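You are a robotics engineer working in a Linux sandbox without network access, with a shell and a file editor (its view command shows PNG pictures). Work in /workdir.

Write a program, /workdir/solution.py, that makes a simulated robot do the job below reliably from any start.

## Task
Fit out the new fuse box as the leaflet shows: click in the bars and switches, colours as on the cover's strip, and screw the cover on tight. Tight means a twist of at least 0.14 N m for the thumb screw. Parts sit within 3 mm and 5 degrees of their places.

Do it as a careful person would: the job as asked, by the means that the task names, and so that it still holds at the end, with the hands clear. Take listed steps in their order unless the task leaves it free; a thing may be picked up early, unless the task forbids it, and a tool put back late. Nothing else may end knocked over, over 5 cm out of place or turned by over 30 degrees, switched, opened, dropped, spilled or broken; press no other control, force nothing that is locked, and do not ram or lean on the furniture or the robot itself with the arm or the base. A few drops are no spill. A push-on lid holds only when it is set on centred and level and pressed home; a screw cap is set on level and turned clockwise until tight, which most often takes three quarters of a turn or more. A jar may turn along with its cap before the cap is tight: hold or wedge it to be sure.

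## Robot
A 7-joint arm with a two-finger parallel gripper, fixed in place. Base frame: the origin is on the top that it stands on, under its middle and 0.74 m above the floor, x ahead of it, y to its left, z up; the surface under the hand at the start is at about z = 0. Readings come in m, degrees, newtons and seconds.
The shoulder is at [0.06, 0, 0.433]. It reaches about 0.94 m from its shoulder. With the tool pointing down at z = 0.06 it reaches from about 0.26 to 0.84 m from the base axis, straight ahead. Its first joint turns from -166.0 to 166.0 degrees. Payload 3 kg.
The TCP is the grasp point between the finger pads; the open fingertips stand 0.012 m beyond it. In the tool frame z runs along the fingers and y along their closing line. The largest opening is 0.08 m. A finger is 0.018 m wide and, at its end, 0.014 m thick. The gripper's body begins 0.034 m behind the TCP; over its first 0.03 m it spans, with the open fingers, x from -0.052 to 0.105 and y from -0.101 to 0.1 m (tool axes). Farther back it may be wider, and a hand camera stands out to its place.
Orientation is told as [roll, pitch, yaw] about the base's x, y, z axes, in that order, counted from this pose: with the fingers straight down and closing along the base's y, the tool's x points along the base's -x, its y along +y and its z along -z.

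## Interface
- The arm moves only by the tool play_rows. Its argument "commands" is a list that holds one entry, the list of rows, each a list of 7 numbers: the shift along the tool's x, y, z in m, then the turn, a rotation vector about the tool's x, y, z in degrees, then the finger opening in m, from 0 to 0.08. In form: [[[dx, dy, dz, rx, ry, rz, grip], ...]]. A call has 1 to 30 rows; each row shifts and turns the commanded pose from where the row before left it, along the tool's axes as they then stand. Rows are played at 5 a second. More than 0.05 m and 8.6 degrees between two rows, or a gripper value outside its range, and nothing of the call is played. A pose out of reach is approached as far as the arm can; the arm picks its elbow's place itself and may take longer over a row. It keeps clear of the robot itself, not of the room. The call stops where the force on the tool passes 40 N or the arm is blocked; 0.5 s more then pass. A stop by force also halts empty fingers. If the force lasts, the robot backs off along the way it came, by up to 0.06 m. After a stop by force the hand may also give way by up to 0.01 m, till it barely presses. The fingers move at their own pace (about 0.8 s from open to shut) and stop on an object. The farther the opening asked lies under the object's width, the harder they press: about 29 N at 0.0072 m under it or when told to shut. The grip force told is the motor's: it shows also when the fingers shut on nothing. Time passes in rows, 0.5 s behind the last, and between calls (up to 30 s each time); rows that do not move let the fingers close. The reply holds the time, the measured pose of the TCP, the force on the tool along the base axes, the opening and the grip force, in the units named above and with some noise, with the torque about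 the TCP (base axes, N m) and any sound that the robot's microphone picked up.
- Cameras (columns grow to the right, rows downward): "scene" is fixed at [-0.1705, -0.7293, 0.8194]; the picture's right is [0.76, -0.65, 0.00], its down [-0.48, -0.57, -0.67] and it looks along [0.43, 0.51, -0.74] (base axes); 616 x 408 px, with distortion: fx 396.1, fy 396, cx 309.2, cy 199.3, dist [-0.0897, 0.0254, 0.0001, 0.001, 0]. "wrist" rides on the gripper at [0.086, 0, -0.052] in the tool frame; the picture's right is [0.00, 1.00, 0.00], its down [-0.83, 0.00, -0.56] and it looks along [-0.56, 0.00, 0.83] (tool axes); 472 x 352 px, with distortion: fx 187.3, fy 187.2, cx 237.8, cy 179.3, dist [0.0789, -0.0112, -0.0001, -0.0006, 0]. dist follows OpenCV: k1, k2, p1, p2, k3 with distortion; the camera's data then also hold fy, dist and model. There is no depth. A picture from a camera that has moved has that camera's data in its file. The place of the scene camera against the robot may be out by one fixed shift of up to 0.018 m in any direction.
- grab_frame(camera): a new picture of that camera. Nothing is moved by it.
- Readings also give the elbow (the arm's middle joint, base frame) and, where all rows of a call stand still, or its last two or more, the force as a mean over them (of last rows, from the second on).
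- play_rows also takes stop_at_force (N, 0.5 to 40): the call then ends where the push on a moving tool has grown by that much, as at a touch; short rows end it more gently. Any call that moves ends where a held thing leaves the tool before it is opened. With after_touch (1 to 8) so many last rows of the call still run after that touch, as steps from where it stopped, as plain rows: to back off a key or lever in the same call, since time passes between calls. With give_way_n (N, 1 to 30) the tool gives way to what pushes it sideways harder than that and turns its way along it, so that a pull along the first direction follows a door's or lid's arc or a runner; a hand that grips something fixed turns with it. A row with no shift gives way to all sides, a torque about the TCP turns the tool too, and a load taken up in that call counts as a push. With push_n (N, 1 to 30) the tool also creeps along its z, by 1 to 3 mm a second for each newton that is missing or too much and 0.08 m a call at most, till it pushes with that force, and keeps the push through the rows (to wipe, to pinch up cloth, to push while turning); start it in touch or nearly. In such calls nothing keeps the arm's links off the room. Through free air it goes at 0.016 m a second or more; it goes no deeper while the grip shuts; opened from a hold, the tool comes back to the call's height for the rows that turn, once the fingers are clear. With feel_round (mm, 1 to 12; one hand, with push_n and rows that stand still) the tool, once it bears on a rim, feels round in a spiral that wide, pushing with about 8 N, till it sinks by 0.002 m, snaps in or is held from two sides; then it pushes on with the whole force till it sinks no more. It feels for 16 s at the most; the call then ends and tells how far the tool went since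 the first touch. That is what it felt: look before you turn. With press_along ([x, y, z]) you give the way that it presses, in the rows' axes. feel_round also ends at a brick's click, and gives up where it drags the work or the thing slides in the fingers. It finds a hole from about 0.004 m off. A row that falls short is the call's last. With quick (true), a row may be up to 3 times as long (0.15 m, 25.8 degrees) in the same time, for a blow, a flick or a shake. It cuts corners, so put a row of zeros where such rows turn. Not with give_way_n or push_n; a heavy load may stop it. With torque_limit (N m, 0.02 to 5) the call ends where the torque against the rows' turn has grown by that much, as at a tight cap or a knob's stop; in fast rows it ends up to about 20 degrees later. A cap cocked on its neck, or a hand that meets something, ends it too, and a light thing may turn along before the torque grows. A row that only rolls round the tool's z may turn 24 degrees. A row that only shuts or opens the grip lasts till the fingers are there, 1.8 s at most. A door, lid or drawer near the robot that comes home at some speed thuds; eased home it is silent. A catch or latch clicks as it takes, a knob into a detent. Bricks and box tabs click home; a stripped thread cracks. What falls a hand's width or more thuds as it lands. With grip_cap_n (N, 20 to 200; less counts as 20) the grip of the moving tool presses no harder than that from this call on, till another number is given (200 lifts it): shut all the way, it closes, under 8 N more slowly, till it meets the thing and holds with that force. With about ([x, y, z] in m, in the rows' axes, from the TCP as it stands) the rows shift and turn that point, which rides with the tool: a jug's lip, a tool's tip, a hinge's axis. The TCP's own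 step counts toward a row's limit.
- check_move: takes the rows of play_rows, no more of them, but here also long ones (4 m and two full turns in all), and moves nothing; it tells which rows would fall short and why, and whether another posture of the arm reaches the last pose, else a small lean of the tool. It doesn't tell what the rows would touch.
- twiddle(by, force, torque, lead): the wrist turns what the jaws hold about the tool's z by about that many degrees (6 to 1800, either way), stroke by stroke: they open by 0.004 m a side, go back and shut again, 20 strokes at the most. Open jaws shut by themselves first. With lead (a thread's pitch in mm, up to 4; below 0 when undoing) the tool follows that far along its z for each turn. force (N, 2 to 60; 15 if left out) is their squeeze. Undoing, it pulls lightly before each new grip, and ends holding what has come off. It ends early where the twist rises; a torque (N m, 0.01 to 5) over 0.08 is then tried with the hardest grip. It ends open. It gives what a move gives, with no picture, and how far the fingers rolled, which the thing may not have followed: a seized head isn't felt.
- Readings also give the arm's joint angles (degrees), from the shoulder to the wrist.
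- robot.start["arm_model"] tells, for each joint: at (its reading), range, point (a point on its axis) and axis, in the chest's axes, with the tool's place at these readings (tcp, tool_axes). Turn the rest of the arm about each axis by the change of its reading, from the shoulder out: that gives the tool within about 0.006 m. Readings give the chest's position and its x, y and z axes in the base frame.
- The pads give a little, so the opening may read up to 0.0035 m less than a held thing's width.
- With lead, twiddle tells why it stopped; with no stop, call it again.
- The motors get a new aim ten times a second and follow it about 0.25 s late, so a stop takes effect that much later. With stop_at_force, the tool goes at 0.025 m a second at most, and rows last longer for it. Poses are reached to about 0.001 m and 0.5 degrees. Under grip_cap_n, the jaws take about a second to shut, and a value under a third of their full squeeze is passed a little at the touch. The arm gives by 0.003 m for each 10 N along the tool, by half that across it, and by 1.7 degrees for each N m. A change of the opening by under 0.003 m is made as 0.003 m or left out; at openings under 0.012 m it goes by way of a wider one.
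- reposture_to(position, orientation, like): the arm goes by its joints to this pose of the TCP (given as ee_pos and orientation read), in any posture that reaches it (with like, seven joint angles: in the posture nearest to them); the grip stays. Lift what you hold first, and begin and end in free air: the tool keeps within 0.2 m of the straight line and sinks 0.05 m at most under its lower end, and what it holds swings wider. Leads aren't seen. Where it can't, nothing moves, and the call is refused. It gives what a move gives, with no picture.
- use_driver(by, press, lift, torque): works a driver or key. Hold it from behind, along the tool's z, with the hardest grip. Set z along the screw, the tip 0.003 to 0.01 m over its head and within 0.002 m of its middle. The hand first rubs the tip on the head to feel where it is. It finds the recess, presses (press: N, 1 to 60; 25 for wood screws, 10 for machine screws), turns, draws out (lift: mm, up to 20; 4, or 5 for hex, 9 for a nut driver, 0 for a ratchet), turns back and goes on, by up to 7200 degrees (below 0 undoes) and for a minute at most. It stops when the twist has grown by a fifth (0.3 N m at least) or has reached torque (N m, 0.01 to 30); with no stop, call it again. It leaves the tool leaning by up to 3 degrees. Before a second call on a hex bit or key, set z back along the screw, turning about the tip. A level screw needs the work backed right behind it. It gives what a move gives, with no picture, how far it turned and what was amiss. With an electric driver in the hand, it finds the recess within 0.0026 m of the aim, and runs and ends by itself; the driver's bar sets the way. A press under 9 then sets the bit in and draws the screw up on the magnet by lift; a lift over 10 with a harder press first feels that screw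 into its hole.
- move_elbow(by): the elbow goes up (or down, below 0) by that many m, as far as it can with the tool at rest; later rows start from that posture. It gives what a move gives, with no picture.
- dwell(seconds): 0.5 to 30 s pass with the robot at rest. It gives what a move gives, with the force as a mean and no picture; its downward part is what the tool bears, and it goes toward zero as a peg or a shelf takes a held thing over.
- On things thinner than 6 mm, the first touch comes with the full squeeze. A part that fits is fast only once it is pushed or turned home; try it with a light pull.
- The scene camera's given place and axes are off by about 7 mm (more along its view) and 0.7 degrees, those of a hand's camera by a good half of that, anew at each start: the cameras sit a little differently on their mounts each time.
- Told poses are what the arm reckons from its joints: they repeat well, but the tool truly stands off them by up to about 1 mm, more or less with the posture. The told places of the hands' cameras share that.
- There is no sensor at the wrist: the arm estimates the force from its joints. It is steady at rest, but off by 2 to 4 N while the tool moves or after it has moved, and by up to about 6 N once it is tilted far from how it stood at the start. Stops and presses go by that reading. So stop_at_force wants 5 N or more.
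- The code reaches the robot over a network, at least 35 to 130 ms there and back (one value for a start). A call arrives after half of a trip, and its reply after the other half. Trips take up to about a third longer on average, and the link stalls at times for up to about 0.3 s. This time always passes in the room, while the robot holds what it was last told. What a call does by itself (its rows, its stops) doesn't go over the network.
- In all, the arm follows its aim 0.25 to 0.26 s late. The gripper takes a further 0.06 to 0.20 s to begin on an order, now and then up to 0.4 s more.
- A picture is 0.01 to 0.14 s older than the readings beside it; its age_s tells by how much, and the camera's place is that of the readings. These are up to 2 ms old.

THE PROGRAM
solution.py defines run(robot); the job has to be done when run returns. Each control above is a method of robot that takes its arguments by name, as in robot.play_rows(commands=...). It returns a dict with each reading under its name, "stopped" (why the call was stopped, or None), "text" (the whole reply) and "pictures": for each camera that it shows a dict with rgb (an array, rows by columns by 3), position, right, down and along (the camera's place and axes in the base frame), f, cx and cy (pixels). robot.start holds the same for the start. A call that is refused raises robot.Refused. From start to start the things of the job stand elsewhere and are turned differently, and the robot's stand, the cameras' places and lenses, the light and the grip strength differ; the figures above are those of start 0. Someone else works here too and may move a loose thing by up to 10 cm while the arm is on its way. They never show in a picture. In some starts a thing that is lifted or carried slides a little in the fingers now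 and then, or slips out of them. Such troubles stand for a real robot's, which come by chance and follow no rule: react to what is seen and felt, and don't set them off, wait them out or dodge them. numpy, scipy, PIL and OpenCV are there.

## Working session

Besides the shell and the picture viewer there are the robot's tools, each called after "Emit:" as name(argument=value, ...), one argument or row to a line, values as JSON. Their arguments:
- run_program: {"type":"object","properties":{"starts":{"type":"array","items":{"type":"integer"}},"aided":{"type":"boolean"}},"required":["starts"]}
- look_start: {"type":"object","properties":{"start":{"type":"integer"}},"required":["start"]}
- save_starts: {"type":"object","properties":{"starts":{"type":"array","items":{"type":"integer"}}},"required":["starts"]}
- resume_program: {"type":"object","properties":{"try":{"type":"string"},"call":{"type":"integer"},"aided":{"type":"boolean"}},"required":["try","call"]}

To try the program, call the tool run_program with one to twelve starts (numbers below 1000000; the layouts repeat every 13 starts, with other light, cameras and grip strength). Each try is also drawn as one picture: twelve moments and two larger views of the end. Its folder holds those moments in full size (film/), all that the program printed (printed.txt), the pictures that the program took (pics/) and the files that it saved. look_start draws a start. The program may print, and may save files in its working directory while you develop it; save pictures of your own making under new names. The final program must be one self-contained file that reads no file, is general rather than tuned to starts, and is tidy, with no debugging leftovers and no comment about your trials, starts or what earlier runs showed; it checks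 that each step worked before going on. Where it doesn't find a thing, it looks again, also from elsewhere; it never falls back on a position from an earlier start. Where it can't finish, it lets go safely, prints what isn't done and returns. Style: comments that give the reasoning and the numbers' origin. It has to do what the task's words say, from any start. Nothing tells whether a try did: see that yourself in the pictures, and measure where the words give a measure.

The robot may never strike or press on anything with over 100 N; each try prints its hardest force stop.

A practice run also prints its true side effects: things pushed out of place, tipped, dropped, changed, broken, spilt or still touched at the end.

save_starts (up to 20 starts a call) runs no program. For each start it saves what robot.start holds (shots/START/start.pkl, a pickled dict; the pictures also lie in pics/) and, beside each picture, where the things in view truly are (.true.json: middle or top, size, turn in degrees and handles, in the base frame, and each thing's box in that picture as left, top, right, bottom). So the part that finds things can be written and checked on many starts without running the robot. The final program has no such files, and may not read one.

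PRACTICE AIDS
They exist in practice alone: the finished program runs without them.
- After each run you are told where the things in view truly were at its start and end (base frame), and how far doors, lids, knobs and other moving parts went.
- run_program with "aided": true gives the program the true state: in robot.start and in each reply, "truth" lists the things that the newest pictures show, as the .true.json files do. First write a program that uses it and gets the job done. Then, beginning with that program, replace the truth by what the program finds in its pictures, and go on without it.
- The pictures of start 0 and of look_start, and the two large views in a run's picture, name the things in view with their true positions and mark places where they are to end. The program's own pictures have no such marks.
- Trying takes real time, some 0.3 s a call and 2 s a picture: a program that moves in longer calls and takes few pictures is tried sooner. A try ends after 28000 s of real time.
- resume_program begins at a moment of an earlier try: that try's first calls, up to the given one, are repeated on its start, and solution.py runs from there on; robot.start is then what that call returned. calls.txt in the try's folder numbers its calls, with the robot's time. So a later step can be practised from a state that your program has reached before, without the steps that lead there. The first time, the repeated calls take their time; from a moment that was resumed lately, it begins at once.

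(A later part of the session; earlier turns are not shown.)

```bash
cd /workdir; cat src/d_arm.py src/e_bench.py
```

```text
# ------------------------------------------------------------------ the arm

FINGERS_DOWN = turn(y=180)
SHOULDER = np.array([60.0, 0.0, 433.0])
# From the shoulder to the wrist at the two ends of the elbow's range.
FOLDED, STRETCHED = 212.0, 710.0


class Trouble(Exception):
    """A step did not work as planned."""


def tool_pose(x, y, z, yaw, lean=0.0):
    """Fingers down, turned by yaw; a lean above 0 swings the camera's side of the hand up."""
    return upright(x, y, yaw, z) @ turn(y=lean) @ FINGERS_DOWN


def to_polar(pose):
    """A tool pose as seen from the first joint: azimuth, radius, height, tilt (2 numbers), spin.

    The spin is about the last joint's angle, negated, which runs from -119 to 209 degrees."""
    x, y, z = pose[:3, 3] - SHOULDER * (1, 1, 0)
    azimuth = math.degrees(math.atan2(y, x))
    local = turn(z=-azimuth) @ pose @ FINGERS_DOWN
    axis = np.cross((0, 0, 1), local[:3, 2])
    tilt = unit(axis) * math.degrees(math.atan2(np.linalg.norm(axis), local[2, 2]))
    return np.array([azimuth, math.hypot(x, y), z, tilt[0], tilt[1], wrap(yaw_of(turn(*-tilt) @ local), 45)])


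def from_polar(polar):
    azimuth, radius, z, tilt_x, tilt_y, spin = polar
    return (shift(*SHOULDER[:2]) @ turn(z=azimuth) @ shift(radius, 0, z) @ turn(tilt_x, tilt_y)
            @ turn(z=spin) @ FINGERS_DOWN)


def elbow_and_wrist(pose):
    """With the elbow on top: the distance from the shoulder to the wrist, and the wrist's bend in degrees.

    In the arm's model the wrist's centre lies 207 behind the TCP and 88 to the shoulder's side, the
    elbow is 327 from the shoulder and 393 from the wrist, and the forearm's axis is 12 degrees off that line."""
    wrist = carry(pose, (0, 0, -206.8)) - SHOULDER
    along = wrist @ pose[:3, 2]
    aside = math.sqrt(max(wrist @ wrist - along ** 2, 0)) - 88.3
    span = math.hypot(along, aside)
    cosine = (392.8 ** 2 + span ** 2 - 326.6 ** 2) / (2 * 392.8 * span)
    return span, math.degrees(math.atan2(aside, along) - math.acos(max(-1, min(cosine, 1)))) - 12.1


def ease(pose):
    """How far inside the joints' ranges a tool pose lies (about mm; below 0: outside)."""
    span, bend = elbow_and_wrist(pose)
    spin = to_polar(pose)[5]
    return min(span - FOLDED, 2 * (STRETCHED - span), 3 * (bend + 33), 2 * (spin + 112), 2 * (202 - spin))


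def straight(start, goal, step=45.0):
    distance, angle = apart(start, goal)
    count = max(1, math.ceil(distance / step), math.ceil(angle / 8))
    return [blend(start, goal, k / count) for k in range(1, count + 1)]


def arc(start, goal):
    """Poses from start to goal round the first joint, within the limits of a row (50 mm, 8.6 degrees)."""
    a, b = to_polar(start), to_polar(goal)
    for count in itertools.count(max(1, math.ceil(apart(start, goal)[1] / 8.3))):
        poses = [from_polar(a + (b - a) * k / count) for k in range(1, count)] + [goal]
        if (np.max([apart(p, q) for p, q in zip([start] + poses, poses)], 0) < (47, 8.3)).all():
            return poses


class Arm:
    """The robot's controls in terms of absolute tool poses in mm."""

    def __init__(self, robot):
        self.robot = robot
        self.read(robot.start)
        self.aim, self.grip = self.pose, self.width

    def read(self, reply):
        self.reply = reply
        self.pose = shift(*np.array(reply['ee_pos']) * 1000)
        self.pose[:3, :3] = Rotation.from_euler('xyz', reply['orientation'], degrees=True).as_matrix()
        self.pose = self.pose @ FINGERS_DOWN
        self.width = min(max(reply['width'] * 1000, 0.0), 80.0)
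        self.heard = str(reply.get('heard') or '')

    def rows(self, poses, start):
        steps = [twist(inverse(a) @ b) for a, b in zip([start] + poses, poses)]
        return [[*(float(v) for v in np.round(step[:3] / 1000, 6)),
                 *(float(v) for v in np.where(abs(step[3:]) > 1e-4, step[3:], 0)), self.grip / 1000] for step in steps]

    def play(self, poses, **options):
        """Go through the poses; tells whether the last one was reached."""
        heard = ''
        for first in range(0, len(poses), 30):
            part = poses[first:first + 30]
            self.read(self.robot.play_rows(commands=[self.rows(part, self.aim)], **options))
            self.heard = heard = heard + self.heard
            distance, angle = apart(part[-1], self.pose)
            # Half a degree of doubt about the tool's axes adds up to 1 % of the way.
            if self.reply['stopped'] or distance > 4 + apart(self.aim, part[-1])[0] / 100 or angle > 3:
                self.aim = self.pose
                return False
            # Rows count from the commanded pose, on which the arm lands with up to 1 mm of scatter,
            # so a reading corrects the reckoned aim only in part.
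            self.aim = blend(part[-1], self.pose, .25 if distance < 1.5 else .7)
        return True

    def can(self, poses):
        picked = poses[::-math.ceil(len(poses) / 30)][::-1]
        return 'fall short' not in self.robot.check_move(commands=[self.rows(picked, self.aim)])['text']

    def go(self, goal, step=45.0, **options):
        return self.play(straight(self.aim, goal, step), **options)

    def settle(self, goal):
        """The arm lands some 0.3 mm off, differently each time; go again until it is nearer than that."""
        for _ in range(4):
            if np.linalg.norm((self.pose - goal)[:2, 3]) < .3:
                break
            self.go(goal)

    def press(self, force, rows=8, **options):
        """Creep straight down until the tool pushes with this force."""
        down = [float(v) for v in -self.aim[2, :3].round(4)]
        self.play([self.aim] * rows, push_n=force, press_along=down, **options)
        self.aim = self.pose

    @property
    def twisted(self):
        """How far the upper arm and the forearm are rolled; with the elbow on top, neither is."""
        return max(abs(self.reply['joint angles'][k]) for k in (2, 4))

    def untwist(self):
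        """Put the elbow back on top. Rows let the arm roll, and a rolled wrist flips over when it straightens.

        In steps of 40 degrees the tool strays by no more than 15 mm."""
        azimuth, *_, spin = to_polar(self.aim)
        angles = Rotation.from_matrix((self.aim @ FINGERS_DOWN)[:3, :3]).as_euler('xyz', degrees=True)
        before = math.inf
        while 15 < self.twisted < before - 10:
            before, like = self.twisted, np.array(self.reply['joint angles'])
            like[::2] += ((azimuth, 0, 0, -spin) - like[::2]) * min(1, 40 / before)
            with contextlib.suppress(self.robot.Refused):
                self.read(self.robot.reposture_to(position=(self.aim[:3, 3] / 1000).tolist(), orientation=angles.tolist(),
                                                  like=like.tolist()))

    def spin(self, angle, strokes):
        """Turn a knob clockwise: shut, roll, open and roll back, so many times."""
        def rows(opening, roll):
            return [[0, 0, 0, 0, 0, step, opening / 1000] for step in (0, *[roll / 3] * 3, 0)]
        self.read(self.robot.play_rows(commands=[(rows(12, angle) + rows(self.grip, -angle)) * strokes]))
        self.aim = self.pose

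    def twiddle(self, **options):
        self.read(self.robot.twiddle(**options))
        self.aim, self.grip = self.pose, self.width

    def open(self, opening):
        self.grip = float(opening)
        return self.play([self.aim])


# ------------------------------------------------------------------ what lies on the bench

NARROW, WIDE, SCREW, RACK = 'breaker', 'wide switch', 'thumb screw', 'screw rack'
# The leaflet's list of parts: colour and width in modules of each switch.
SWITCHES = [('red', 2), ('purple', 2), ('green', 1), ('yellow', 1), ('orange', 1), *[('black', 1)] * 2, *[('blue', 1)] * 3]
# One model for each kind of thing, as it stands at the start, and how many the kit has.
MODELS = {model.name: model for model in (
    Thing('box', box_shape(), np.eye(4)), Thing('cover', cover_shape(), np.eye(4)),
    Thing('leaflet', leaflet_shape(), turn(x=60)), Thing(RACK, rack_shape(), np.eye(4)),
    Thing('neutral bar', bar_shape('blue'), np.eye(4)), Thing('earth bar', bar_shape('green'), np.eye(4)),
    Thing('busbar', busbar_shape(), np.eye(4)), Thing(WIDE, breaker_shape(2), np.eye(4)),
    Thing(NARROW, breaker_shape(1), np.eye(4)), Thing(SCREW, screw_shape(), np.eye(4)))}
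KIT = {**dict.fromkeys(MODELS, 1), WIDE: 2, NARROW: 8, SCREW: 0}
RACK_HOLES = [shift(x, 0, 8) for x in (-25, 25)]


def evidence(share, count):
    """Above 1 for a real thing; clutter matches up to half of a model's edges."""
    return (share - .46) * math.sqrt(min(count, 100))


def in_view(thing, photos, others):
    """The share of a thing (of the leaflet: of its lower half) that at least one of the photos has a free view of."""
    points = carry(thing.pose, thing.shape.points[::7])
    points, seen = points[points[:, 2] < 140], False
    for photo in photos:
        rays = points - photo.pose[:3, 3]
        depth = render(photo.pose[:3, 3], unit(rays), others)[0]
        seen |= photo.inside(photo.project(points), 12) & (depth > np.linalg.norm(rays, axis=1))
    return seen.mean()


def candidates(model, photos, others, centre, reach, most=6):
    """Things like the model that the photos show round centre, each with the evidence for it."""
    found, eye = [], photos[0].eye
    finder, fix = Finder(model, photos, others), eye.fix
    coarse = round(finder.cell * 1.3)
    # One long edge, such as the table's, fits any model whose other edges are out of view.
    poses = [pose for _, pose in finder.search(centre, reach)
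             if np.linalg.norm((pose[:3, 3] - SHOULDER)[:2]) < 920 and in_view(model.at(pose), photos, others) > .65]
    for pose in poses[:most]:
        if finder.cell > 5:
            pose = max(finder.peaks(pose[:2, 3], 40), key=lambda peak: peak[0], default=(0, pose))[1]
        for flip in (0, 180) if len(finder.yaws) < 36 else (0,):
            thing = model.at(pose @ turn(z=flip))
            (share,), (count,) = fit([thing], photos, others, radii=(coarse, .7 * coarse, 4, 3, 2, 2), calibrate=not eye.calibrated)
            if evidence(share, count) > 1 and not any(overlap(thing, other) for other in others) and in_view(thing, photos, others) > .6:
                colours = colours_of(thing, model.shape.tone, photos, others)
                # A nearly whole outline counts even where shade or print spoils the colour.
                if evidence(share, count) > 4 or colours and np.median(affinity(np.concatenate(colours), model.shape.tone)) > .3:
                    found.append((evidence(share, count), thing))
            eye.fix = fix
    return sorted(found, key=lambda pair: -pair[0])


class Bench:
    """The loose things that have been found, kept up to date from wrist photos.

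    A part that has been fitted becomes part of the box's shape."""

    def __init__(self):
        self.things, self.wanted, self.fixtures = [], dict(KIT), [STAND]

    def named(self, *names):
        return [thing for thing in self.things if thing.name in names]

    @property
    def box(self):
        return self.named('box')[0]

    @property
    def tall(self):
        """What reaches into the height of travel."""
        return self.fixtures + self.named('leaflet') + [bar for bar in self.named('busbar') if abs(bar.pose[2, 0]) > .9]

    def but(self, *things):
        return [thing for thing in self.fixtures + self.things if thing not in things and not thing.lost]

    def missing(self, names=KIT):
        return [name for name in names if len(self.named(name)) < self.wanted[name]]

    def discover(self, names, photos, centre=(400, 0), reach=700):
        """Add what the photos show of the kinds still missing, the surest first."""
        found = [pair for name in self.missing(names) for pair in candidates(
            MODELS[name], photos, self.but(), centre, reach, 4 + 5 * (self.wanted[name] - len(self.named(name))))]
        for strength, thing in sorted(found, key=lambda pair: -pair[0]):
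            if self.missing([thing.name]) and not any(overlap(thing, other) for other in self.but()):
                thing.doubtful = strength < 2.5
                # A bar looks the same from both ends; as it is laid out, it points the way that the box does.
                if thing.name in BAR_SEATS and thing.pose[:3, 0] @ self.box.pose[:3, 0] < 0:
                    thing.pose = thing.pose @ turn(z=180)
                self.things.append(thing)
                self.note_colour(thing, photos)
                if thing.colours:
                    self.refresh(thing, photos)

    def note_colour(self, thing, photos):
        """A switch's model takes on the colour seen; with a wrong one its two ends would be confused."""
        if thing.name in (NARROW, WIDE):
            modules = 1 + (thing.name == WIDE)
            thing.colours += colours_of(MODELS[thing.name].at(thing.pose), 'paint', photos, self.but(thing))
            if thing.colours:
                thing.shape = breaker_shape(modules, min((colour for colour, width in SWITCHES if width == modules),
                                                         key=lambda colour: hue_cost(thing.colours, colour)))

    def refresh(self, thing, photos):
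        """Fit a thing anew. True if it is seen, False if it is gone, None if the photos can't tell."""
        def attempt(start):
            moved = thing.at(thing.pose @ start)
            (share,), (count,) = fit([moved], photos, self.but(thing), (5, 5, .02, .02, .02, 4), (8, 5, 3, 2, 2))
            return share, count, moved.pose

        share, count, pose = first = attempt(np.eye(4))
        if thing.name in (NARROW, WIDE) and thing.pose[2, 2] > .9:
            share, count, pose = max(first, attempt(turn(z=180)), key=lambda one: one[0])
        elif thing.name in ('box', 'cover') and share < .8:
            # Their long edges fit nearly as well when they have moved lengthwise, so only a clear gain counts.
            others = (attempt(shift(x)) for x in (-9, 9, -18, 18))
            share, count, pose = next((one for one in others if one[0] > max(.8, share + .12)), first)
        # Where a thing is expected, less will do than in a search.
        if evidence(share + .15, count) > 1:
            thing.pose = pose
            self.note_colour(thing, photos)
            return True
        return False if count > 30 and share < .33 else None

    def join(self, thing, pose):
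        self.things.remove(thing)
        self.wanted[thing.name] -= 1
        self.box.shape = self.box.shape.joined(thing.shape, pose)


class Table:
    """Where a thing may be set down: among the things that stand on the table, and on like wood near them."""
    CELL = 10

    def __init__(self, things, photos):
        self.grid = square_grid((350, 0), 80, self.CELL, 0)
        feet = np.concatenate([carry(thing.pose, thing.shape.vertices) for thing in things])
        among = cv2.fillConvexPoly(np.zeros(self.grid.shape[:2], np.uint8), cv2.convexHull(self.cells(feet[feet[:, 2] < 20])), 1)
        views, votes = np.zeros((2, *among.shape))
        hues = [shade(photo.sample(photo.project(self.grid), cv2.blur(photo.image, (3, 3))))[..., 1:] for photo in photos]
        seen = [photo.inside(photo.project(self.grid)) & (photo.sample(photo.project(self.grid), photo.free_of([STAND, *things])) > .9)
                for photo in photos]
        wood = np.median(np.concatenate([hue[mask & (among > 0)] for hue, mask in zip(hues, seen)]), 0)
        for hue, mask in zip(hues, seen):
            views += mask
            votes += mask & (np.linalg.norm(hue - wood, axis=-1) < .5 * np.linalg.norm(wood))
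        bare = cv2.medianBlur(np.uint8((votes > .6 * views) | among), 5) & cv2.dilate(among, np.ones((41, 41)))
        for thing in things:
            if thing.name == 'leaflet':
                # It stands at the back, where a wall may be near.
                bare[(self.grid - thing.pose[:3, 3]) @ unit(thing.pose[:3, 1] * (1, 1, 0)) > 60] = 0
        self.mask = cv2.erode(bare, np.ones((3, 3)))

    def cells(self, points):
        return np.round((points[:, :2] - self.grid[0, 0, :2]) / self.CELL).astype(np.int32).clip(0, len(self.grid) - 1)

    def bears(self, thing):
        """Whether the middle two thirds of the thing lie over the table."""
        columns, rows = self.cells(thing.middle + (carry(thing.pose, thing.shape.vertices) - thing.middle) * .7).T
        return self.mask[rows, columns].all()


def read_strip(cover, photos, others):
    """The switches' colours and places along the rail, as the cover's strip shows them."""
    colours = [colour for colour, modules in SWITCHES for _ in range(modules)]
    places = (np.arange(len(colours)) - (len(colours) - 1) / 2) * MODULE
    costs = []
    for x in places:
        patch = Thing('patch', Shape([label(x - 6.5, x + 6.5, STRIP_Y - 2.5, STRIP_Y + 2.5, COVER_TOP, 'paint')]), cover.pose)
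        samples = colours_of(patch, 'paint', photos, others)
        if not samples:
            return None
        costs.append([hue_cost(samples, colour) for colour in colours])
    order = [colours[k] for k in linear_sum_assignment(costs)[1]]
    slots = []
    while order:
        colour, modules = order[0], dict(SWITCHES)[order[0]]
        if order[:modules] != [colour] * modules:
            return None
        slots.append((colour, modules, places[:modules].mean()))
        order, places = order[modules:], places[modules:]
    return slots
```

```bash
cd /workdir; cat src/f_plan.py
```

```text
# ------------------------------------------------------------------ planning

# The tool's pose in the thing's frame, the thing's width there, and the opening to come with.
# A light part turns square to the jaws as they shut, so they may come askew: by so much, in the tool's frame.
Grip = collections.namedtuple('Grip', 'pose width opening skew', defaults=[np.eye(4)])
# The toggles of fitted switches and the stand's plate reach up to 100. Long ways are gone higher still,
# since a part that swings in the fingers hangs lower than is known.
CLEAR_Z, TRAVEL_Z = 115.0, 135.0
BARS = ('neutral bar', 'earth bar')

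# How each part is held to be fitted: TCP, width, and the opening at which it is let go in the box.
# A switch is held by its nose, a little to its free side, so that the fingers pass the last one's nose.
# The busbar's body lies too near the rail for a finger, so it is held by its middle pin.
FITTING = {**dict.fromkeys((NARROW, WIDE), ((-2.5, 0, 58), 45, 54)), **dict.fromkeys(BARS, ((0, 0, 24), 12, 15)),
           'busbar': ((0, 0, 29), 1.2, 5), 'cover': ((0, HANDLE_Y, 47), 10, 15), SCREW: ((0, 0, 32), 21.4, 28)}
# All pairs of faces by which a thing can be moved: their middle, the turn that takes y to their normal, their distance.
X, Y, Z = turn(z=90), np.eye(4), turn(x=90)
PINCHES = {
    **{name: [(0, 0, 56, Y, 45), (0, 33, 22, Z, 44)] + [(0, y, z, X, width) for y, z in ((0, 50), (0, 30), (-25, 28), (25, 28))]
       for name, width in ((NARROW, 17.7), (WIDE, 35.7))},
    **dict.fromkeys(BARS, [pinch for x in (0, -32, 32) for pinch in ((x, 0, 10, Y, 12), (x, 0, 14.5, Z, 29))] + [(0, 0, 33, X, 74)]),
    'busbar': [pinch for x in (0, -36, 36, -72, 72) for pinch in ((x, 0, 10, Y, 12), (x, 0, 11.5, Z, 23))]
    + [(x, 0, 23, Y, 1.2) for x in range(-54, 55, MODULE)],
    SCREW: [(0, 0, z, turn(z=yaw), width) for z, width in ((24, 21.4), (6, 5)) for yaw in range(0, 180, 30)] + [(0, 0, 14.5, Z, 29)],
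    'cover': [(x, HANDLE_Y, 43, Y, 10) for x in (0, -35, 35)] + [(x, 54.2, 28, Y, 61.6) for x in (0, -70, 70)]
    + [(x, y, 28, X, 41) for x in (-129.5, 129.5) for y in (-11, 11)],
    'box': [(x, y, 38, Y, 3) for x in range(-120, 121, 30) for y in (-83.5, 83.5)]
    + [(x, 0, 69, normal, 15.6) for x in (-POST_X, POST_X) for normal in (X, Y)]}
# How a part can come to rest, besides standing.
TUMBLES = {**dict.fromkeys((NARROW, WIDE, *BAR_SEATS), [turn(y=90), turn(y=-90), turn(x=90), turn(x=-90)]),
           SCREW: [turn(y=66), turn(y=90), turn(y=180)]}


def hand(tool, opening):
    return [Thing('fingers', finger_shape(round(opening)), tool), Thing('palm', PALM, tool)]


def wrist_room(tool, others, enough):
    """The wrist's clearance from what is high enough to meet it. It lies 88 to the shoulder's side of the hand."""
    x, y, _ = carry(inverse(tool), SHOULDER)
    wrist = Thing('wrist', WRIST, tool @ turn(z=math.degrees(math.atan2(y, x))) @ shift(88, 0, -207) @ turn(x=90))
    return room([wrist], [other for other in others if other.name in ('leaflet', 'wall')], enough)


def fitting_grips(thing):
    if thing.name == SCREW and thing.pose[2, 2] < .9:
        # A fallen screw is taken with the hand leaning over its knob; it goes in with a lean of up to 47 degrees.
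        return list(backed_off(thing, [grip for grip in pinches(thing, 52) if grip.pose[2, 2] < -.68 and grip.pose[2, 3] > 20]))
    point, width, least = FITTING[thing.name]
    ways = itertools.product(range(0, 360, 30), (0, 20, -20)) if thing.name == SCREW else ((0, 0), (180, 0))
    return [Grip(tool_pose(*point, *way), width, opening) for way in ways for opening in (width + 16, least)]


def pinches(thing, steepest=35):
    """All grips from above, leaning about the closing line by up to so many degrees."""
    grips = [Grip(shift(*point) @ normal @ tool_pose(0, 0, 0, 0, lean) @ turn(z=flip), width, min(width + 14, 80))
             for *point, normal, width in PINCHES[thing.name] if abs((thing.pose @ normal)[2, 1]) < .45
             for lean in range(-180, 180, 5) for flip in (0, 180)]
    return [grip for grip in grips if -(thing.pose @ grip.pose)[2, 2] > math.cos(math.radians(steepest))]


def skewed(thing, grips):
    """The grips with the jaws turned by up to 36 degrees about the vertical, or tipped by 12."""
    for grip in grips:
        up = (thing.pose @ grip.pose)[2, :3]
        for skew in (*np.outer((18, -18, 36, -36), up), *np.cross((12 * up, -12 * up), (0, 1, 0))):
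            yield grip._replace(skew=turn(*skew), opening=min(grip.opening + 8, 80))


def backed_off(thing, grips, *postures):
    """The grips, each moved along the fingers, or up, as far as the thing itself and the table require."""
    def bites(grip):
        # Both pads have to reach at least 3 mm on to the thing.
        x, y, z = carry(inverse(grip.pose), thing.shape.points).T
        between = y[(abs(x) < 8) & (z < 9) & (abs(y) < grip.opening / 2)]
        return len(between) and np.ptp(between) > grip.width - 2

    for grip in grips:
        down = -(thing.pose @ grip.pose)[2, :3]
        for back, up in ((0, 0), (2, 0), (4, 0), (0, 4), (6, 0), (8, 0), (0, 8), (12, 0), (0, 11)):
            offset = shift(*-down * up) @ shift(z=-back)
            moved = grip._replace(pose=grip.pose @ offset, skew=inverse(offset) @ grip.skew @ offset)
            tools = [thing.pose @ moved.pose @ moved.skew] + [one.pose @ moved.pose for one in postures]
            if all(lowest(hand(tool, grip.opening)) > 1.5 for tool in tools) and room(hand(tools[0], grip.opening), [thing], 3) > 1.5:
                if bites(moved):
                    yield moved
                break


def raised(tool, opening, load=None, height=CLEAR_Z):
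    """The tool's pose lifted until hand and load (given in the tool's frame) clear all that lies on the bench.

    Near the base the elbow can't fold enough for that, so there the hand also leans its wrist
    outward, about the lowest point, which then still comes straight down."""
    def bottom(pose):
        return lowest(hand(pose, opening) + ([load.at(pose @ load.pose)] if load else []))

    pivot, axis = shift(*tool[:2, 3], bottom(tool)), unit(np.cross((0, 0, 1), tool[:3, 3] - SHOULDER))
    for lean in range(0, 21, 2):
        pose = pivot @ turn(*axis * lean) @ inverse(pivot) @ tool
        pose = shift(z=max(0, height - bottom(pose))) @ pose
        if elbow_and_wrist(pose)[0] > FOLDED + 6:
            break
    return pose


def above(thing, tool, opening):
    """The same for the empty hand over a thing that may stand taller."""
    return raised(tool, opening, height=max(thing.bounds[1][2] + 8, CLEAR_Z))


def leeway(thing, grip, others, lifted=True):
    """With how much to spare (about mm, up to 20) the hand gets down to this grip and up again."""
    tool, load = thing.pose @ grip.pose @ grip.skew, thing.at(inverse(grip.pose)) if lifted else None
    top = raised(tool, grip.opening, load)
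    spare = -1 if any(max(apart(tool, snag)) < 11 for snag in thing.snags) else min(ease(tool), 3 * ease(top), 20)
    if spare > 0:
        fingers, palm = hand(tool, grip.opening)
        # The arm keeps its hand some 25 mm from its own stand.
        spare = min(spare, 4 * room([fingers], others, 5), 10 * lowest([fingers, palm]), 2 * (room([palm], others, 12) - 2),
                    gap(palm, STAND, 45) - 25, 2 * wrist_room(tool, others, 10))
    if spare > 0 and lifted:
        # Nothing under the stand's plate can be lifted.
        spare = min(spare, 2 * room([thing.at(shift(z=z) @ thing.pose) for z in (30, 65)], [STAND], 12) - 4)
    return spare


def seat_leeway(thing, grip, seat, tall):
    """The same at the thing's seat; a screw may go in at any turn."""
    turns = (yaw_of(grip.pose @ FINGERS_DOWN) + flip for flip in (0, 180)) if thing.name == SCREW else (0,)
    return max(leeway(thing.at(seat @ turn(z=-yaw)), grip, tall) for yaw in turns)


def direct_grips(thing, seat, others, tall):
    """The grips that both take a part from where it lies and fit it, the roomiest first, each with its leeway."""
    def merit(spare, grip):
        tool = thing.pose @ grip.pose
        return spare + grip.opening / 10 - 100 * (1 + tool[2, 2]) + ease(tool) / 1000

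    rated = [(leeway(thing, grip, others), grip) for grip in fitting_grips(thing) if thing.pose[2, 2] > .96 or thing.name == SCREW]
    rated = [(min(spare, 4 * seat_leeway(thing, grip, seat, tall)), grip) for spare, grip in rated if spare > 3]
    return sorted((pair for pair in rated if pair[0] > 3), key=lambda pair: -merit(*pair))


def route(start, goal, opening, load, tall):
    """The way from start to goal, clear of the stand and the leaflet, or None. It is a list of legs, each a list of poses.

    A long way has three: up and out, round, in and down. Between them there is room to untwist the arm."""
    first, last = raised(start, opening, load), raised(goal, opening, load)
    least_ease = min(0, ease(first) - 1)

    def clear(tool, margin=4):
        parts = hand(tool, opening) + ([load.at(tool @ load.pose)] if load else [])
        return (ease(tool) > least_ease and lowest(parts) > CLEAR_Z - 4 and room(parts, tall, margin + 2) > margin
                and wrist_room(tool, tall, 2) > 0)

    # Repeated poses keep the lagging arm from cutting the corners.
    up, down = straight(start, first) + [first], [last] + straight(last, goal)
    if max(apart(first, last)) < 25 and clear(last):
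        return [up + arc(first, last) + down]
    ends = [to_polar(raised(end, opening, load, TRAVEL_Z)) for end in (start, goal)]
    # Inside a radius of 420 the wrist is almost straight, so the turning is done farther out if there is room.
    for rise, radii in itertools.product((0, 80, 160), ((420, 720), (420, 420), (360, 360), (320, 320))):
        out, over = (from_polar([end[0], np.clip(end[1], *radii), max(ends[0][2], ends[1][2]) + rise, *end[3:]]) for end in ends)
        legs = [arc(first, out), arc(out, over), arc(over, last)]
        if clear(out, 20) and clear(over, 20) and all(map(clear, itertools.chain(*legs))):
            return [up + legs[0], legs[1], legs[2] + down]
    return None


def resting(model, tumble):
    """The model tumbled over, with its middle above the origin and its lowest point on the table."""
    tumbled = model.at(tumble)
    return model.at(shift(*-tumbled.middle[:2], -tumbled.bounds[0][2]) @ tumble)


def settled(thing):
    """The thing as it would come to rest from its present slant."""
    up = thing.pose[2, :3]
    rest = max([np.eye(4), *TUMBLES.get(thing.name, ())], key=lambda tumble: tumble[2, :3] @ up)
    return resting(thing, turn(z=yaw_of(thing.pose @ inverse(rest))) @ rest)


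def free_spots(posture, near, yaws, others, table):
    """A resting thing moved to places on the table with room round it, the nearest first."""
    points = square_grid(near, 22, 30, 0).reshape(-1, 3)[:, :2]
    for point in points[np.argsort(np.linalg.norm(points - near[:2], axis=1))]:
        if 330 < np.linalg.norm(point - SHOULDER[:2]) < 720:
            for yaw in yaws:
                placed = posture.at(upright(*point, yaw) @ posture.pose)
                if table.bears(placed) and room([placed], others, 16) > 15:
                    yield placed


def carrying_grips(thing, posture, others, askew=False):
    """Grips that take a part from where it lies and can leave it in this posture, the best first."""
    def lean(grip):
        return max((one.pose @ grip.pose)[2, 2] for one in (thing, posture))

    def awkwardness(spare, grip):
        # A part held far from its middle tends to swing.
        return 40 * lean(grip) - spare + np.linalg.norm(grip.pose[:3, 3] - thing.shape.middle) / 5 + apart(grip.skew, np.eye(4))[1] / 3

    grips = [grip for grip in pinches(thing, 52) if lean(grip) < -.6]
    rated = [(leeway(thing, grip, others), grip) for grip in backed_off(thing, skewed(thing, grips) if askew else grips, posture)]
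    return [grip for spare, grip in sorted(rated, key=lambda pair: awkwardness(*pair)) if spare > 2]


def carries(thing, seat, others, keep_out, table, tall):
    """Ways to carry a part to a free spot from which it can be fitted: grips, and the part as set down.

    The hand can roll a fallen part by a quarter turn, and only about its closing line. Where that doesn't
    stand it up, it is first rolled on to another face or, failing that, moved to where it can be rolled."""
    def fits(placed):
        return any(spare > 14 for spare, _ in direct_grips(placed, seat, later, tall))

    def rolls(placed, postures):
        return any(ease(placed.pose @ grip.pose) > 80 for posture in postures for grip in carrying_grips(placed, posture, others))

    later, goals, rests = others + list(keep_out), [thing.at(np.eye(4))], []
    yaws = (0, 30, -30, 60, -60, 90, *(180, 135, -135, -90) * bool(thing.pose[2, 2] < .9))
    if thing.name == SCREW:
        goals = [resting(thing, tumble) for tumble in TUMBLES[SCREW][:2]]
        # From its head the hand can't roll a screw on to its side, but past the point where it topples.
        rests = [resting(thing, turn(y=115))] * bool(thing.pose[2, 2] < -.9)
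    elif thing.pose[2, 2] < .9:
        rests = [resting(thing, tumble) for tumble in TUMBLES[thing.name] if tumble[2, :3] @ thing.pose[2, :3] < .9]
    aims = [(goal, fits) for goal in goals] + [(rest, lambda placed: rolls(placed, goals)) for rest in rests]
    if rests:
        aims.append((settled(thing), lambda placed: rolls(placed, goals + rests)))
    for askew, (posture, suits) in itertools.product((False, True), aims):
        grips = carrying_grips(thing, posture, others, askew)[:12]
        spots = free_spots(posture, thing.middle, yaw_of(seat) + np.array(yaws), later, table)
        ways = (([grip for grip in grips if leeway(placed, grip._replace(skew=np.eye(4)), others) > 5], placed)
                for placed in itertools.islice(spots, 1500 if grips else 0))
        # A few ways, not next in line, in case the arm refuses the first.
        yield from itertools.islice((way for way in ways if way[0] and suits(way[1])), 0, 15, 7)


def sweep(thing, legs):
    """The thing at steps along a slide."""
    ends = np.cumsum(legs, 0)
    return [thing.at(shift(*end - leg * share) @ thing.pose) for leg, end in zip(legs, ends) for share in (.75, .5, .25, 0)]


def drag_grips(thing, leg, others):
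    """Grips to slide a thing by. A pull through its middle, from the leading side, doesn't turn it."""
    def awkwardness(grip):
        tool = thing.pose @ grip.pose
        lever = tool[:3, 3] - thing.middle
        return abs(np.cross(lever, unit(leg))[2]) - .3 * lever @ unit(leg) + 100 * (1 + tool[2, 2]) - min(ease(tool), 60) / 4

    for grip in backed_off(thing, sorted(pinches(thing), key=awkwardness)):
        if all(leeway(moved, grip, others, False) > 2 for moved in (thing, *sweep(thing, [leg])[::-2])):
            yield grip


def slides(thing, merit, fixed, loose, table):
    """Ways to slide a large thing over the table, the best first: one or two legs, and the parts in their way."""
    step = 20 * thing.pose[:3, :2] * [[1], [1], [0]]
    # Keep 25 mm from what has to stay and 12 mm from other parts, or at least come no nearer.
    margins = {other: min(25 if other in fixed else 12, gap(thing, other) - 1) for other in fixed + loose}

    @functools.cache
    def meets(cell):
        moved = thing.at(shift(*step @ cell) @ thing.pose)
        return {other for other, margin in margins.items() if gap(moved, other, margin + 1) < margin}

    ways = []
    for goal in itertools.product(range(-11, 12), repeat=2):
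        moved = thing.at(shift(*step @ goal) @ thing.pose)
        if table.bears(moved) and meets(goal).isdisjoint(fixed) and (worth := merit(moved.pose)) > 0:
            for via in {(0, 0), (goal[0], 0), (0, goal[1])}:
                cells = np.r_[np.linspace((0, 0), via, 12), np.linspace(via, goal, 12)].round().astype(int)
                met = set().union(*(meets(tuple(cell)) for cell in cells))
                legs = [step @ leg for leg in (via, np.subtract(goal, via)) if np.any(leg)]
                if legs and met.isdisjoint(fixed):
                    bother = sum(6 if other.name in (NARROW, WIDE) else 2 for other in met)
                    ways.append((worth - bother - sum(2 + .03 * np.linalg.norm(leg) for leg in legs), legs, met))
    for _, legs, met in sorted(ways, key=lambda way: -way[0])[:25]:
        starts = [thing, sweep(thing, legs)[3]]
        if all(next(drag_grips(start, leg, [o for o in fixed + loose if o not in met]), None) for start, leg in zip(starts, legs)):
            yield legs, sorted(met, key=lambda other: -other.shape.radius)


def bar_seat(name):
    return shift(*BAR_SEATS[name][:2], FLOOR)


# The places in the box that bound all the work on it.
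KEY_SEATS = [*((name, bar_seat(name)) for name in BAR_SEATS), *((NARROW, shift(x, 0, ON_RAIL)) for x in (0, -99, 99)),
             ('cover', shift(z=RIM)), *((SCREW, shift(x, 0, POST_TOP)) for x in (-POST_X, POST_X))]


def usual_seat(thing):
    return next(seat for name, seat in KEY_SEATS if name == thing.name.replace(WIDE, NARROW))


def box_merit(pose, tall):
    """How well the upright hand reaches all over a box at this pose. Parts hover with the TCP up to 120 high."""
    worst = 16
    for name, seat in KEY_SEATS:
        point, _, opening = FITTING[name]
        tool = max((pose @ seat @ tool_pose(*point, yaw) for yaw in (0, 180)), key=ease)
        worst = min(worst, ease(tool), ease(shift(z=120 - tool[2, 3]) @ tool))
        if worst > 0:
            worst = min(worst, 4 * (room(hand(tool, opening), tall, 14) - 4))
    return worst
```

```bash
cd /workdir; cat src/g_hands.py
```

```text
# ------------------------------------------------------------------ looking, gripping, moving

# How far a held thing may be off in the fingers. The pads set it square; as a rule it keeps the height
# and the slant that it stood with, but it can slide down, or swing about their line.
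STEADY, SLID, SWUNG = (1.5, 1, .1, .1, .05, .5), (1.5, 1, 2.5, .1, .05, .5), (1.5, 1, 2.5, .1, 2, .5)


class Worker:
    """The arm, its camera and what they know of the bench."""

    def __init__(self, robot):
        self.arm, self.bench, self.table = Arm(robot), Bench(), None
        self.eye = Eye(inverse(self.arm.pose) @ camera_pose(robot.start['pictures']['wrist']))
        # The thing in the fingers, and how it is held.
        self.held = self.grip = None

    # ---------------------------------------------------------- moving

    @property
    def load(self):
        return self.held.at(inverse(self.grip.pose)) if self.held else None

    def holds(self, grip):
        """Whether the opening is that of the grip; the pads give by up to 3.5 mm."""
        return abs(self.arm.width - grip.width) < min(3.6, .6 * grip.width)

    def check_hold(self):
        """Keep track of the held thing."""
        if self.held:
            self.held.pose = self.arm.pose @ self.load.pose
            if not self.holds(self.grip):
                thing = self.held
                self.arm.play([self.arm.aim] * 4)
                # Fingers that don't shut in that time still hold it, by other faces.
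                thing.lost, self.held = True, thing if self.arm.width > .5 else None
                self.grip = self.grip._replace(width=self.arm.width, opening=min(self.arm.width + 14, 80))
                raise Trouble(f'the {thing.name} has slipped')

    def move(self, goal, step=45.0, **options):
        reached = self.arm.go(goal, step, **options)
        self.check_hold()
        return reached

    def feel_to(self, goal):
        """Go slowly and stop at a touch; the force reading is up to 4 N off while the arm moves."""
        return self.move(goal, 4.0, stop_at_force=9)

    def travel(self, goal, opening=None, then=()):
        """Go to a pose over the top of everything. False if that or what follows is out of reach."""
        arm = self.arm
        legs = route(arm.aim, goal, self.grip.width if self.held else opening, self.load,
                     [thing for thing in self.bench.tall if thing is not self.held])
        for leg in legs or ():
            if leg is not legs[0]:
                arm.untwist()
                self.check_hold()
            if not self.held:
                arm.grip = float(opening)
            if leg is legs[-1] and not arm.can(leg + list(then)):
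                return False
            reached = arm.play(leg)
            self.check_hold()
            if not reached:
                raise Trouble('the arm was stopped on its way')
        return bool(legs)

    def rise(self):
        top = raised(self.arm.aim, self.arm.width, self.load)
        self.move(top, 20.0)

    # ---------------------------------------------------------- looking

    def photo(self):
        arm = self.arm
        return Photo(arm.robot.grab_frame(camera='wrist')['pictures']['wrist'], self.eye, arm.pose[:3, 3], arm.width)

    def look_at(self, point, spin=0.0, distance=280.0):
        """A photo of a point from about this distance, or None."""
        outward = unit((point - SHOULDER) * (1, 1, 0))
        tool = tool_pose(0, 0, 0, math.degrees(math.atan2(outward[1], outward[0])) + spin)
        # Aim with the upper half of the picture; the fingers hide some of the lower.
        ray = (tool @ self.eye.mount)[:3, :3] @ unit(np.array((0, -.15, 1)))
        tool[:3, 3] = point - distance * ray - carry(tool, self.eye.mount[:3, 3])
        for out, up in sorted(itertools.product(range(-300, 301, 30), (0, 60, 120)), key=lambda step: math.hypot(*step)):
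            goal = shift(*outward[:2] * out, up) @ tool
            if ease(goal) > 20 and room(hand(goal, 0), self.bench.tall) > 25 and self.travel(goal, 0):
                return self.photo()
        return None

    def views(self, centre, reach, distance=280.0):
        """Photos that cover the table round centre, the nearest first, each with the point that it is aimed at."""
        points = square_grid(centre, 4, .75 * distance, 0).reshape(-1, 3)
        offsets = np.linalg.norm(points - points[len(points) // 2], axis=1)
        for count, index in enumerate(np.argsort(offsets, kind='stable')):
            point = points[index]
            wanted = not count or (self.table.bears(MODELS[SCREW].at(shift(*point))) if self.table else point[0] > -100)
            if offsets[index] <= reach and wanted and 150 < np.linalg.norm((point - SHOULDER)[:2]) < 950:
                if photo := self.look_at(point, 90.0 * (count % 2), distance):
                    yield point, photo

    def survey(self):
        """Find the kit, and how the camera truly sits on the hand."""
        arm, bench, photos = self.arm, self.bench, []
        arm.grip = 0.0
        # Steep and slanting views in turn, all from higher than the leaflet stands.
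        ring = [from_polar([azimuth, 380, 330, 0, 5, 0] if k % 2 else [azimuth, 420, 340, 0, 25, 0])
                for k, azimuth in enumerate(range(-70, 99, 21))]
        for pose in ring if to_polar(arm.pose)[0] < 14 else ring[::-1]:
            arm.play(arc(arm.aim, pose))
            photos.append(self.photo())
        bench.discover(['box'], photos)
        for point, photo in self.views((400, 0), 450, 480.0) if bench.missing(['box']) else ():
            photos.append(photo)
            bench.discover(['box'], photos[-3:], point, 300)
            if not bench.missing(['box']):
                break
        if bench.missing(['box']):
            raise Trouble('the box is nowhere to be seen')
        fit(bench.things, photos, [STAND], radii=(8, 5, 3, 2, 2, 2), calibrate=True)
        self.eye.calibrated = True
        bench.discover(['cover'], photos, bench.box.middle, 480)
        # The leaflet leans behind the box. Anywhere else, the room's long edges could pass for it.
        behind = carry(bench.box.pose, (0, 260, 0))
        bench.discover(['leaflet'], photos, behind, 220)
        # Only views with the hand turned tell a shift of the camera from a shift of the box.
        for spin, distance in ((90, 230), (170, 280), (90, 300), (-70, 260)):
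            if photo := self.look_at(bench.box.middle, spin, distance + 150 * bool(bench.missing(['leaflet']))):
                photos.append(photo)
                fit(bench.named('box', 'cover'), photos, bench.tall, radii=(9, 6, 4, 3, 2, 2), calibrate=True)
                bench.discover(['leaflet'], photos, behind, 220)
        for leaflet in bench.named('leaflet'):
            bench.refresh(leaflet, photos)
        back = next((leaflet.pose for leaflet in bench.named('leaflet')), bench.box.pose @ shift(y=220))
        bench.fixtures = [STAND, Thing('wall', WALL, upright(*back[:2, 3], yaw_of(back)))]
        names = [name for name in KIT if name != 'leaflet']
        bench.discover(names, photos, bench.box.middle, 620)
        self.confirm()
        self.table = Table(bench.things, photos)
        self.complete(names, photos)
        self.table = Table(bench.things, photos)
        bench.things += [MODELS[SCREW].at(rack.pose @ hole) for rack in bench.named(RACK) for hole in RACK_HOLES]
        return True

    def shows_again(self, thing):
        """Clutter can pass for a part in one view, so a doubtful find has to show in another."""
        photos = (self.look_at(thing.middle, spin, 240) for spin in (45, 135))
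        return any(photo and self.bench.refresh(thing, [photo]) for photo in photos)

    def confirm(self):
        for thing in [thing for thing in self.bench.things if thing.doubtful]:
            if not self.shows_again(thing):
                self.bench.things.remove(thing)
            thing.doubtful = False

    def complete(self, names, photos=None):
        """Look closer, all over the table, for the things of these kinds that are still missing."""
        bench, photos = self.bench, [] if photos is None else photos
        for point, photo in self.views(bench.box.middle, 650) if bench.missing(names) else ():
            photos.append(photo)
            bench.discover(names, photos[-1:] + photos[-3:-1], point, 190)
            self.confirm()
            if not bench.missing(names):
                break

    def find_again(self, thing):
        """Search for a thing that is not where it was: round its old place first, then ever farther.

        Returns the photo that shows it."""
        bench, old = self.bench, thing.middle * (1, 1, 0)
        tumbles, thing.lost = [np.eye(4), *TUMBLES.get(thing.name, ())], True
        if thing.name == SCREW:
            # A screw stands only in its rack, which may have been moved with it.
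            tumbles, rack = tumbles[1:], bench.named(RACK)[0]
            photo = self.find_again(rack)
            for hole in RACK_HOLES:
                thing.pose = rack.pose @ hole
                if room([thing], bench.but(rack), 1) > 0 and bench.refresh(thing, [photo]):
                    thing.lost = False
                    return photo
        for point, photo in self.views(old, 650, 380.0 if thing.shape.radius > 120 else 280.0):
            found = [pair for tumble in tumbles for pair in candidates(resting(thing, tumble), [photo], bench.but(thing), point, 170, 3)]
            for strength, seen in sorted(found, key=lambda pair: -pair[0])[:1]:
                thing.pose, thing.colours = seen.pose, []
                bench.note_colour(thing, [photo])
                if strength > 2.5 or self.shows_again(thing):
                    thing.lost, thing.fresh = False, True
                    return photo
        raise Trouble(f'the {thing.name} is nowhere to be seen')

    def check_round(self, thing, photo):
        """Measure a thing and its neighbours anew; those that have gone are marked as lost."""
        for other in [thing] + self.bench.but(thing, self.held, *self.bench.tall):
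            if other is thing or gap(other, thing, 121) < 120:
                seen = self.bench.refresh(other, [photo])
                other.lost = seen is False or (other is thing and not seen and not thing.fresh)

    # ---------------------------------------------------------- gripping

    def grasp(self, thing, grips, then=lambda grip: (), suits=lambda: True):
        """Take a thing by the first of the grips that the arm can do, with what is to follow. False if there is none."""
        arm = self.arm
        for grip in itertools.islice(grips, 8):
            tool = thing.pose @ grip.pose @ grip.skew
            if self.travel(above(thing, tool, grip.opening), grip.opening, [tool, *then(grip)]):
                break
            thing.snags.append(tool)
        else:
            return False
        self.check_round(thing, self.photo())
        planned, tool, thing.fresh = tool, thing.pose @ grip.pose @ grip.skew, False
        if thing.lost or not suits() or max(apart(planned, tool)) > 12 or leeway(thing, grip, self.bench.but(thing), False) < 0:
            raise Trouble(f'the {thing.name} is not as it seemed')
        self.move(above(thing, tool, grip.opening))
        if not (self.feel_to(tool) and arm.open(0) and self.holds(grip)):
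            arm.open(grip.opening)
            thing.snags.append(tool)
            thing.lost = True
            raise Trouble(f'the fingers do not get round the {thing.name}')
        self.held, self.grip = thing, Grip(grip.pose @ inverse(tool) @ arm.pose, grip.width, grip.opening)
        return True

    def measure_hold(self, photo):
        """See how the held thing really sits between the fingers. False if the photo doesn't tell."""
        def attempt(pose, slack, doubt=0.0):
            seen = self.held.at(photo.tool @ pose)
            (share,), _ = fit([seen], [photo], self.bench.but(self.held), slack, (8, 5, 3, 2, 2), frame=photo.tool)
            return share - doubt, inverse(photo.tool) @ seen.pose

        known = self.load.pose
        tries = [attempt(shift(z=slid) @ known, SLID, .01 * slid) for slid in (0, 4, 8)]
        tries += [attempt(turn(y=swung) @ known, SWUNG, .1) for swung in (6, -6)]
        if self.held.name in (NARROW, WIDE) and known[2, 2] < -.9:
            tries.append(attempt(known @ turn(z=180), SLID, .15))
        if max(share for share, _ in tries) < .6:
            tries += [attempt(turn(y=swung) @ shift(z=slid) @ known, SWUNG, .15) for swung in range(-54, 55, 12) for slid in (0, 8)]
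        share, pose = max(tries, key=lambda one: one[0])
        if share > .45:
            # One photo tells the range only to 1 %, which would show as a sideways error, too.
            if abs(pose[2, 3] - known[2, 3]) < 2 and apart(pose, known)[1] < 3:
                pose = attempt(known, STEADY)[1]
            self.held.pose, self.grip = photo.tool @ pose, self.grip._replace(pose=inverse(pose))
        return share > .45

    def release(self, opening):
        thing, self.held = self.held, None
        self.arm.open(opening)
        self.move(above(thing, self.arm.aim, opening), 20.0)

    def put_down(self, placed):
        """Stand the held thing on the table as placed shows it. False if that is out of reach."""
        thing, planned = self.held, placed.pose @ self.grip.pose
        if not self.travel(raised(planned, self.grip.width, self.load), then=[planned]):
            return False
        sure, tool = self.measure_hold(self.photo()), placed.pose @ self.grip.pose
        if apart(planned, tool)[1] > 12:
            raise Trouble(f'the {thing.name} has swung in the fingers')
        self.move(raised(tool, self.grip.width, self.load))
        self.feel_to(shift(z=-1.5 if sure else -8) @ tool)
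        if sure and thing.pose[2, 3] - placed.pose[2, 3] > 6:
            raise Trouble(f'something is in the way of the {thing.name}')
        thing.pose, thing.lost = placed.pose, thing.lost or not sure
        self.release(self.grip.opening)
        return True

    def let_go(self):
        """Lift the hand clear, and leave anything held on a free spot: at rest if possible, else as it hangs."""
        self.rise()
        if thing := self.held:
            others = self.bench.but(thing)
            for posture in settled(thing), resting(thing, thing.pose):
                spots = (placed for placed in free_spots(posture, thing.middle, (0, 45, -45, 90, -90), others, self.table)
                         if leeway(placed, self.grip, others) > 5)
                if any(map(self.put_down, itertools.islice(spots, 0, 30, 5))):
                    return
            self.feel_to(shift(z=-lowest([thing]) - 1.5) @ self.arm.aim)
            self.release(self.grip.opening)

    def set_aside(self, thing, seat, keep_out=()):
        """Carry a part to a free spot from which it can be fitted. False if there is no way."""
        for grips, placed in carries(thing, seat, self.bench.but(thing), keep_out, self.table, self.bench.tall):
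            def then(grip):
                up, over = (raised(one.pose @ grip.pose, grip.width, thing.at(inverse(grip.pose))) for one in (thing, placed))
                return [up, *arc(up, over), placed.pose @ grip.pose]

            if self.grasp(thing, grips, then):
                return self.put_down(placed)
        return False

    def drag(self, thing, leg):
        """Slide a large thing over the table and see where it ends."""
        if not self.grasp(thing, drag_grips(thing, leg, self.bench.but(thing)), lambda grip: [shift(*leg) @ thing.pose @ grip.pose]):
            raise Trouble(f'no grip on the {thing.name} is within reach')
        # The arm sags under a sideways pull and would press the heavy box on to the table, so that is eased up a little.
        # It then takes some 13 N to move; twice that means it has met something.
        lift = 4 * (thing.name == 'box')
        self.move(shift(z=lift) @ self.arm.aim)
        self.move(shift(*leg) @ self.arm.aim, 10.0, stop_at_force=30)
        self.move(shift(z=-thing.pose[2, 3].clip(0, lift)) @ self.arm.aim)
        self.release(self.grip.opening)
        self.find_again(thing)
```

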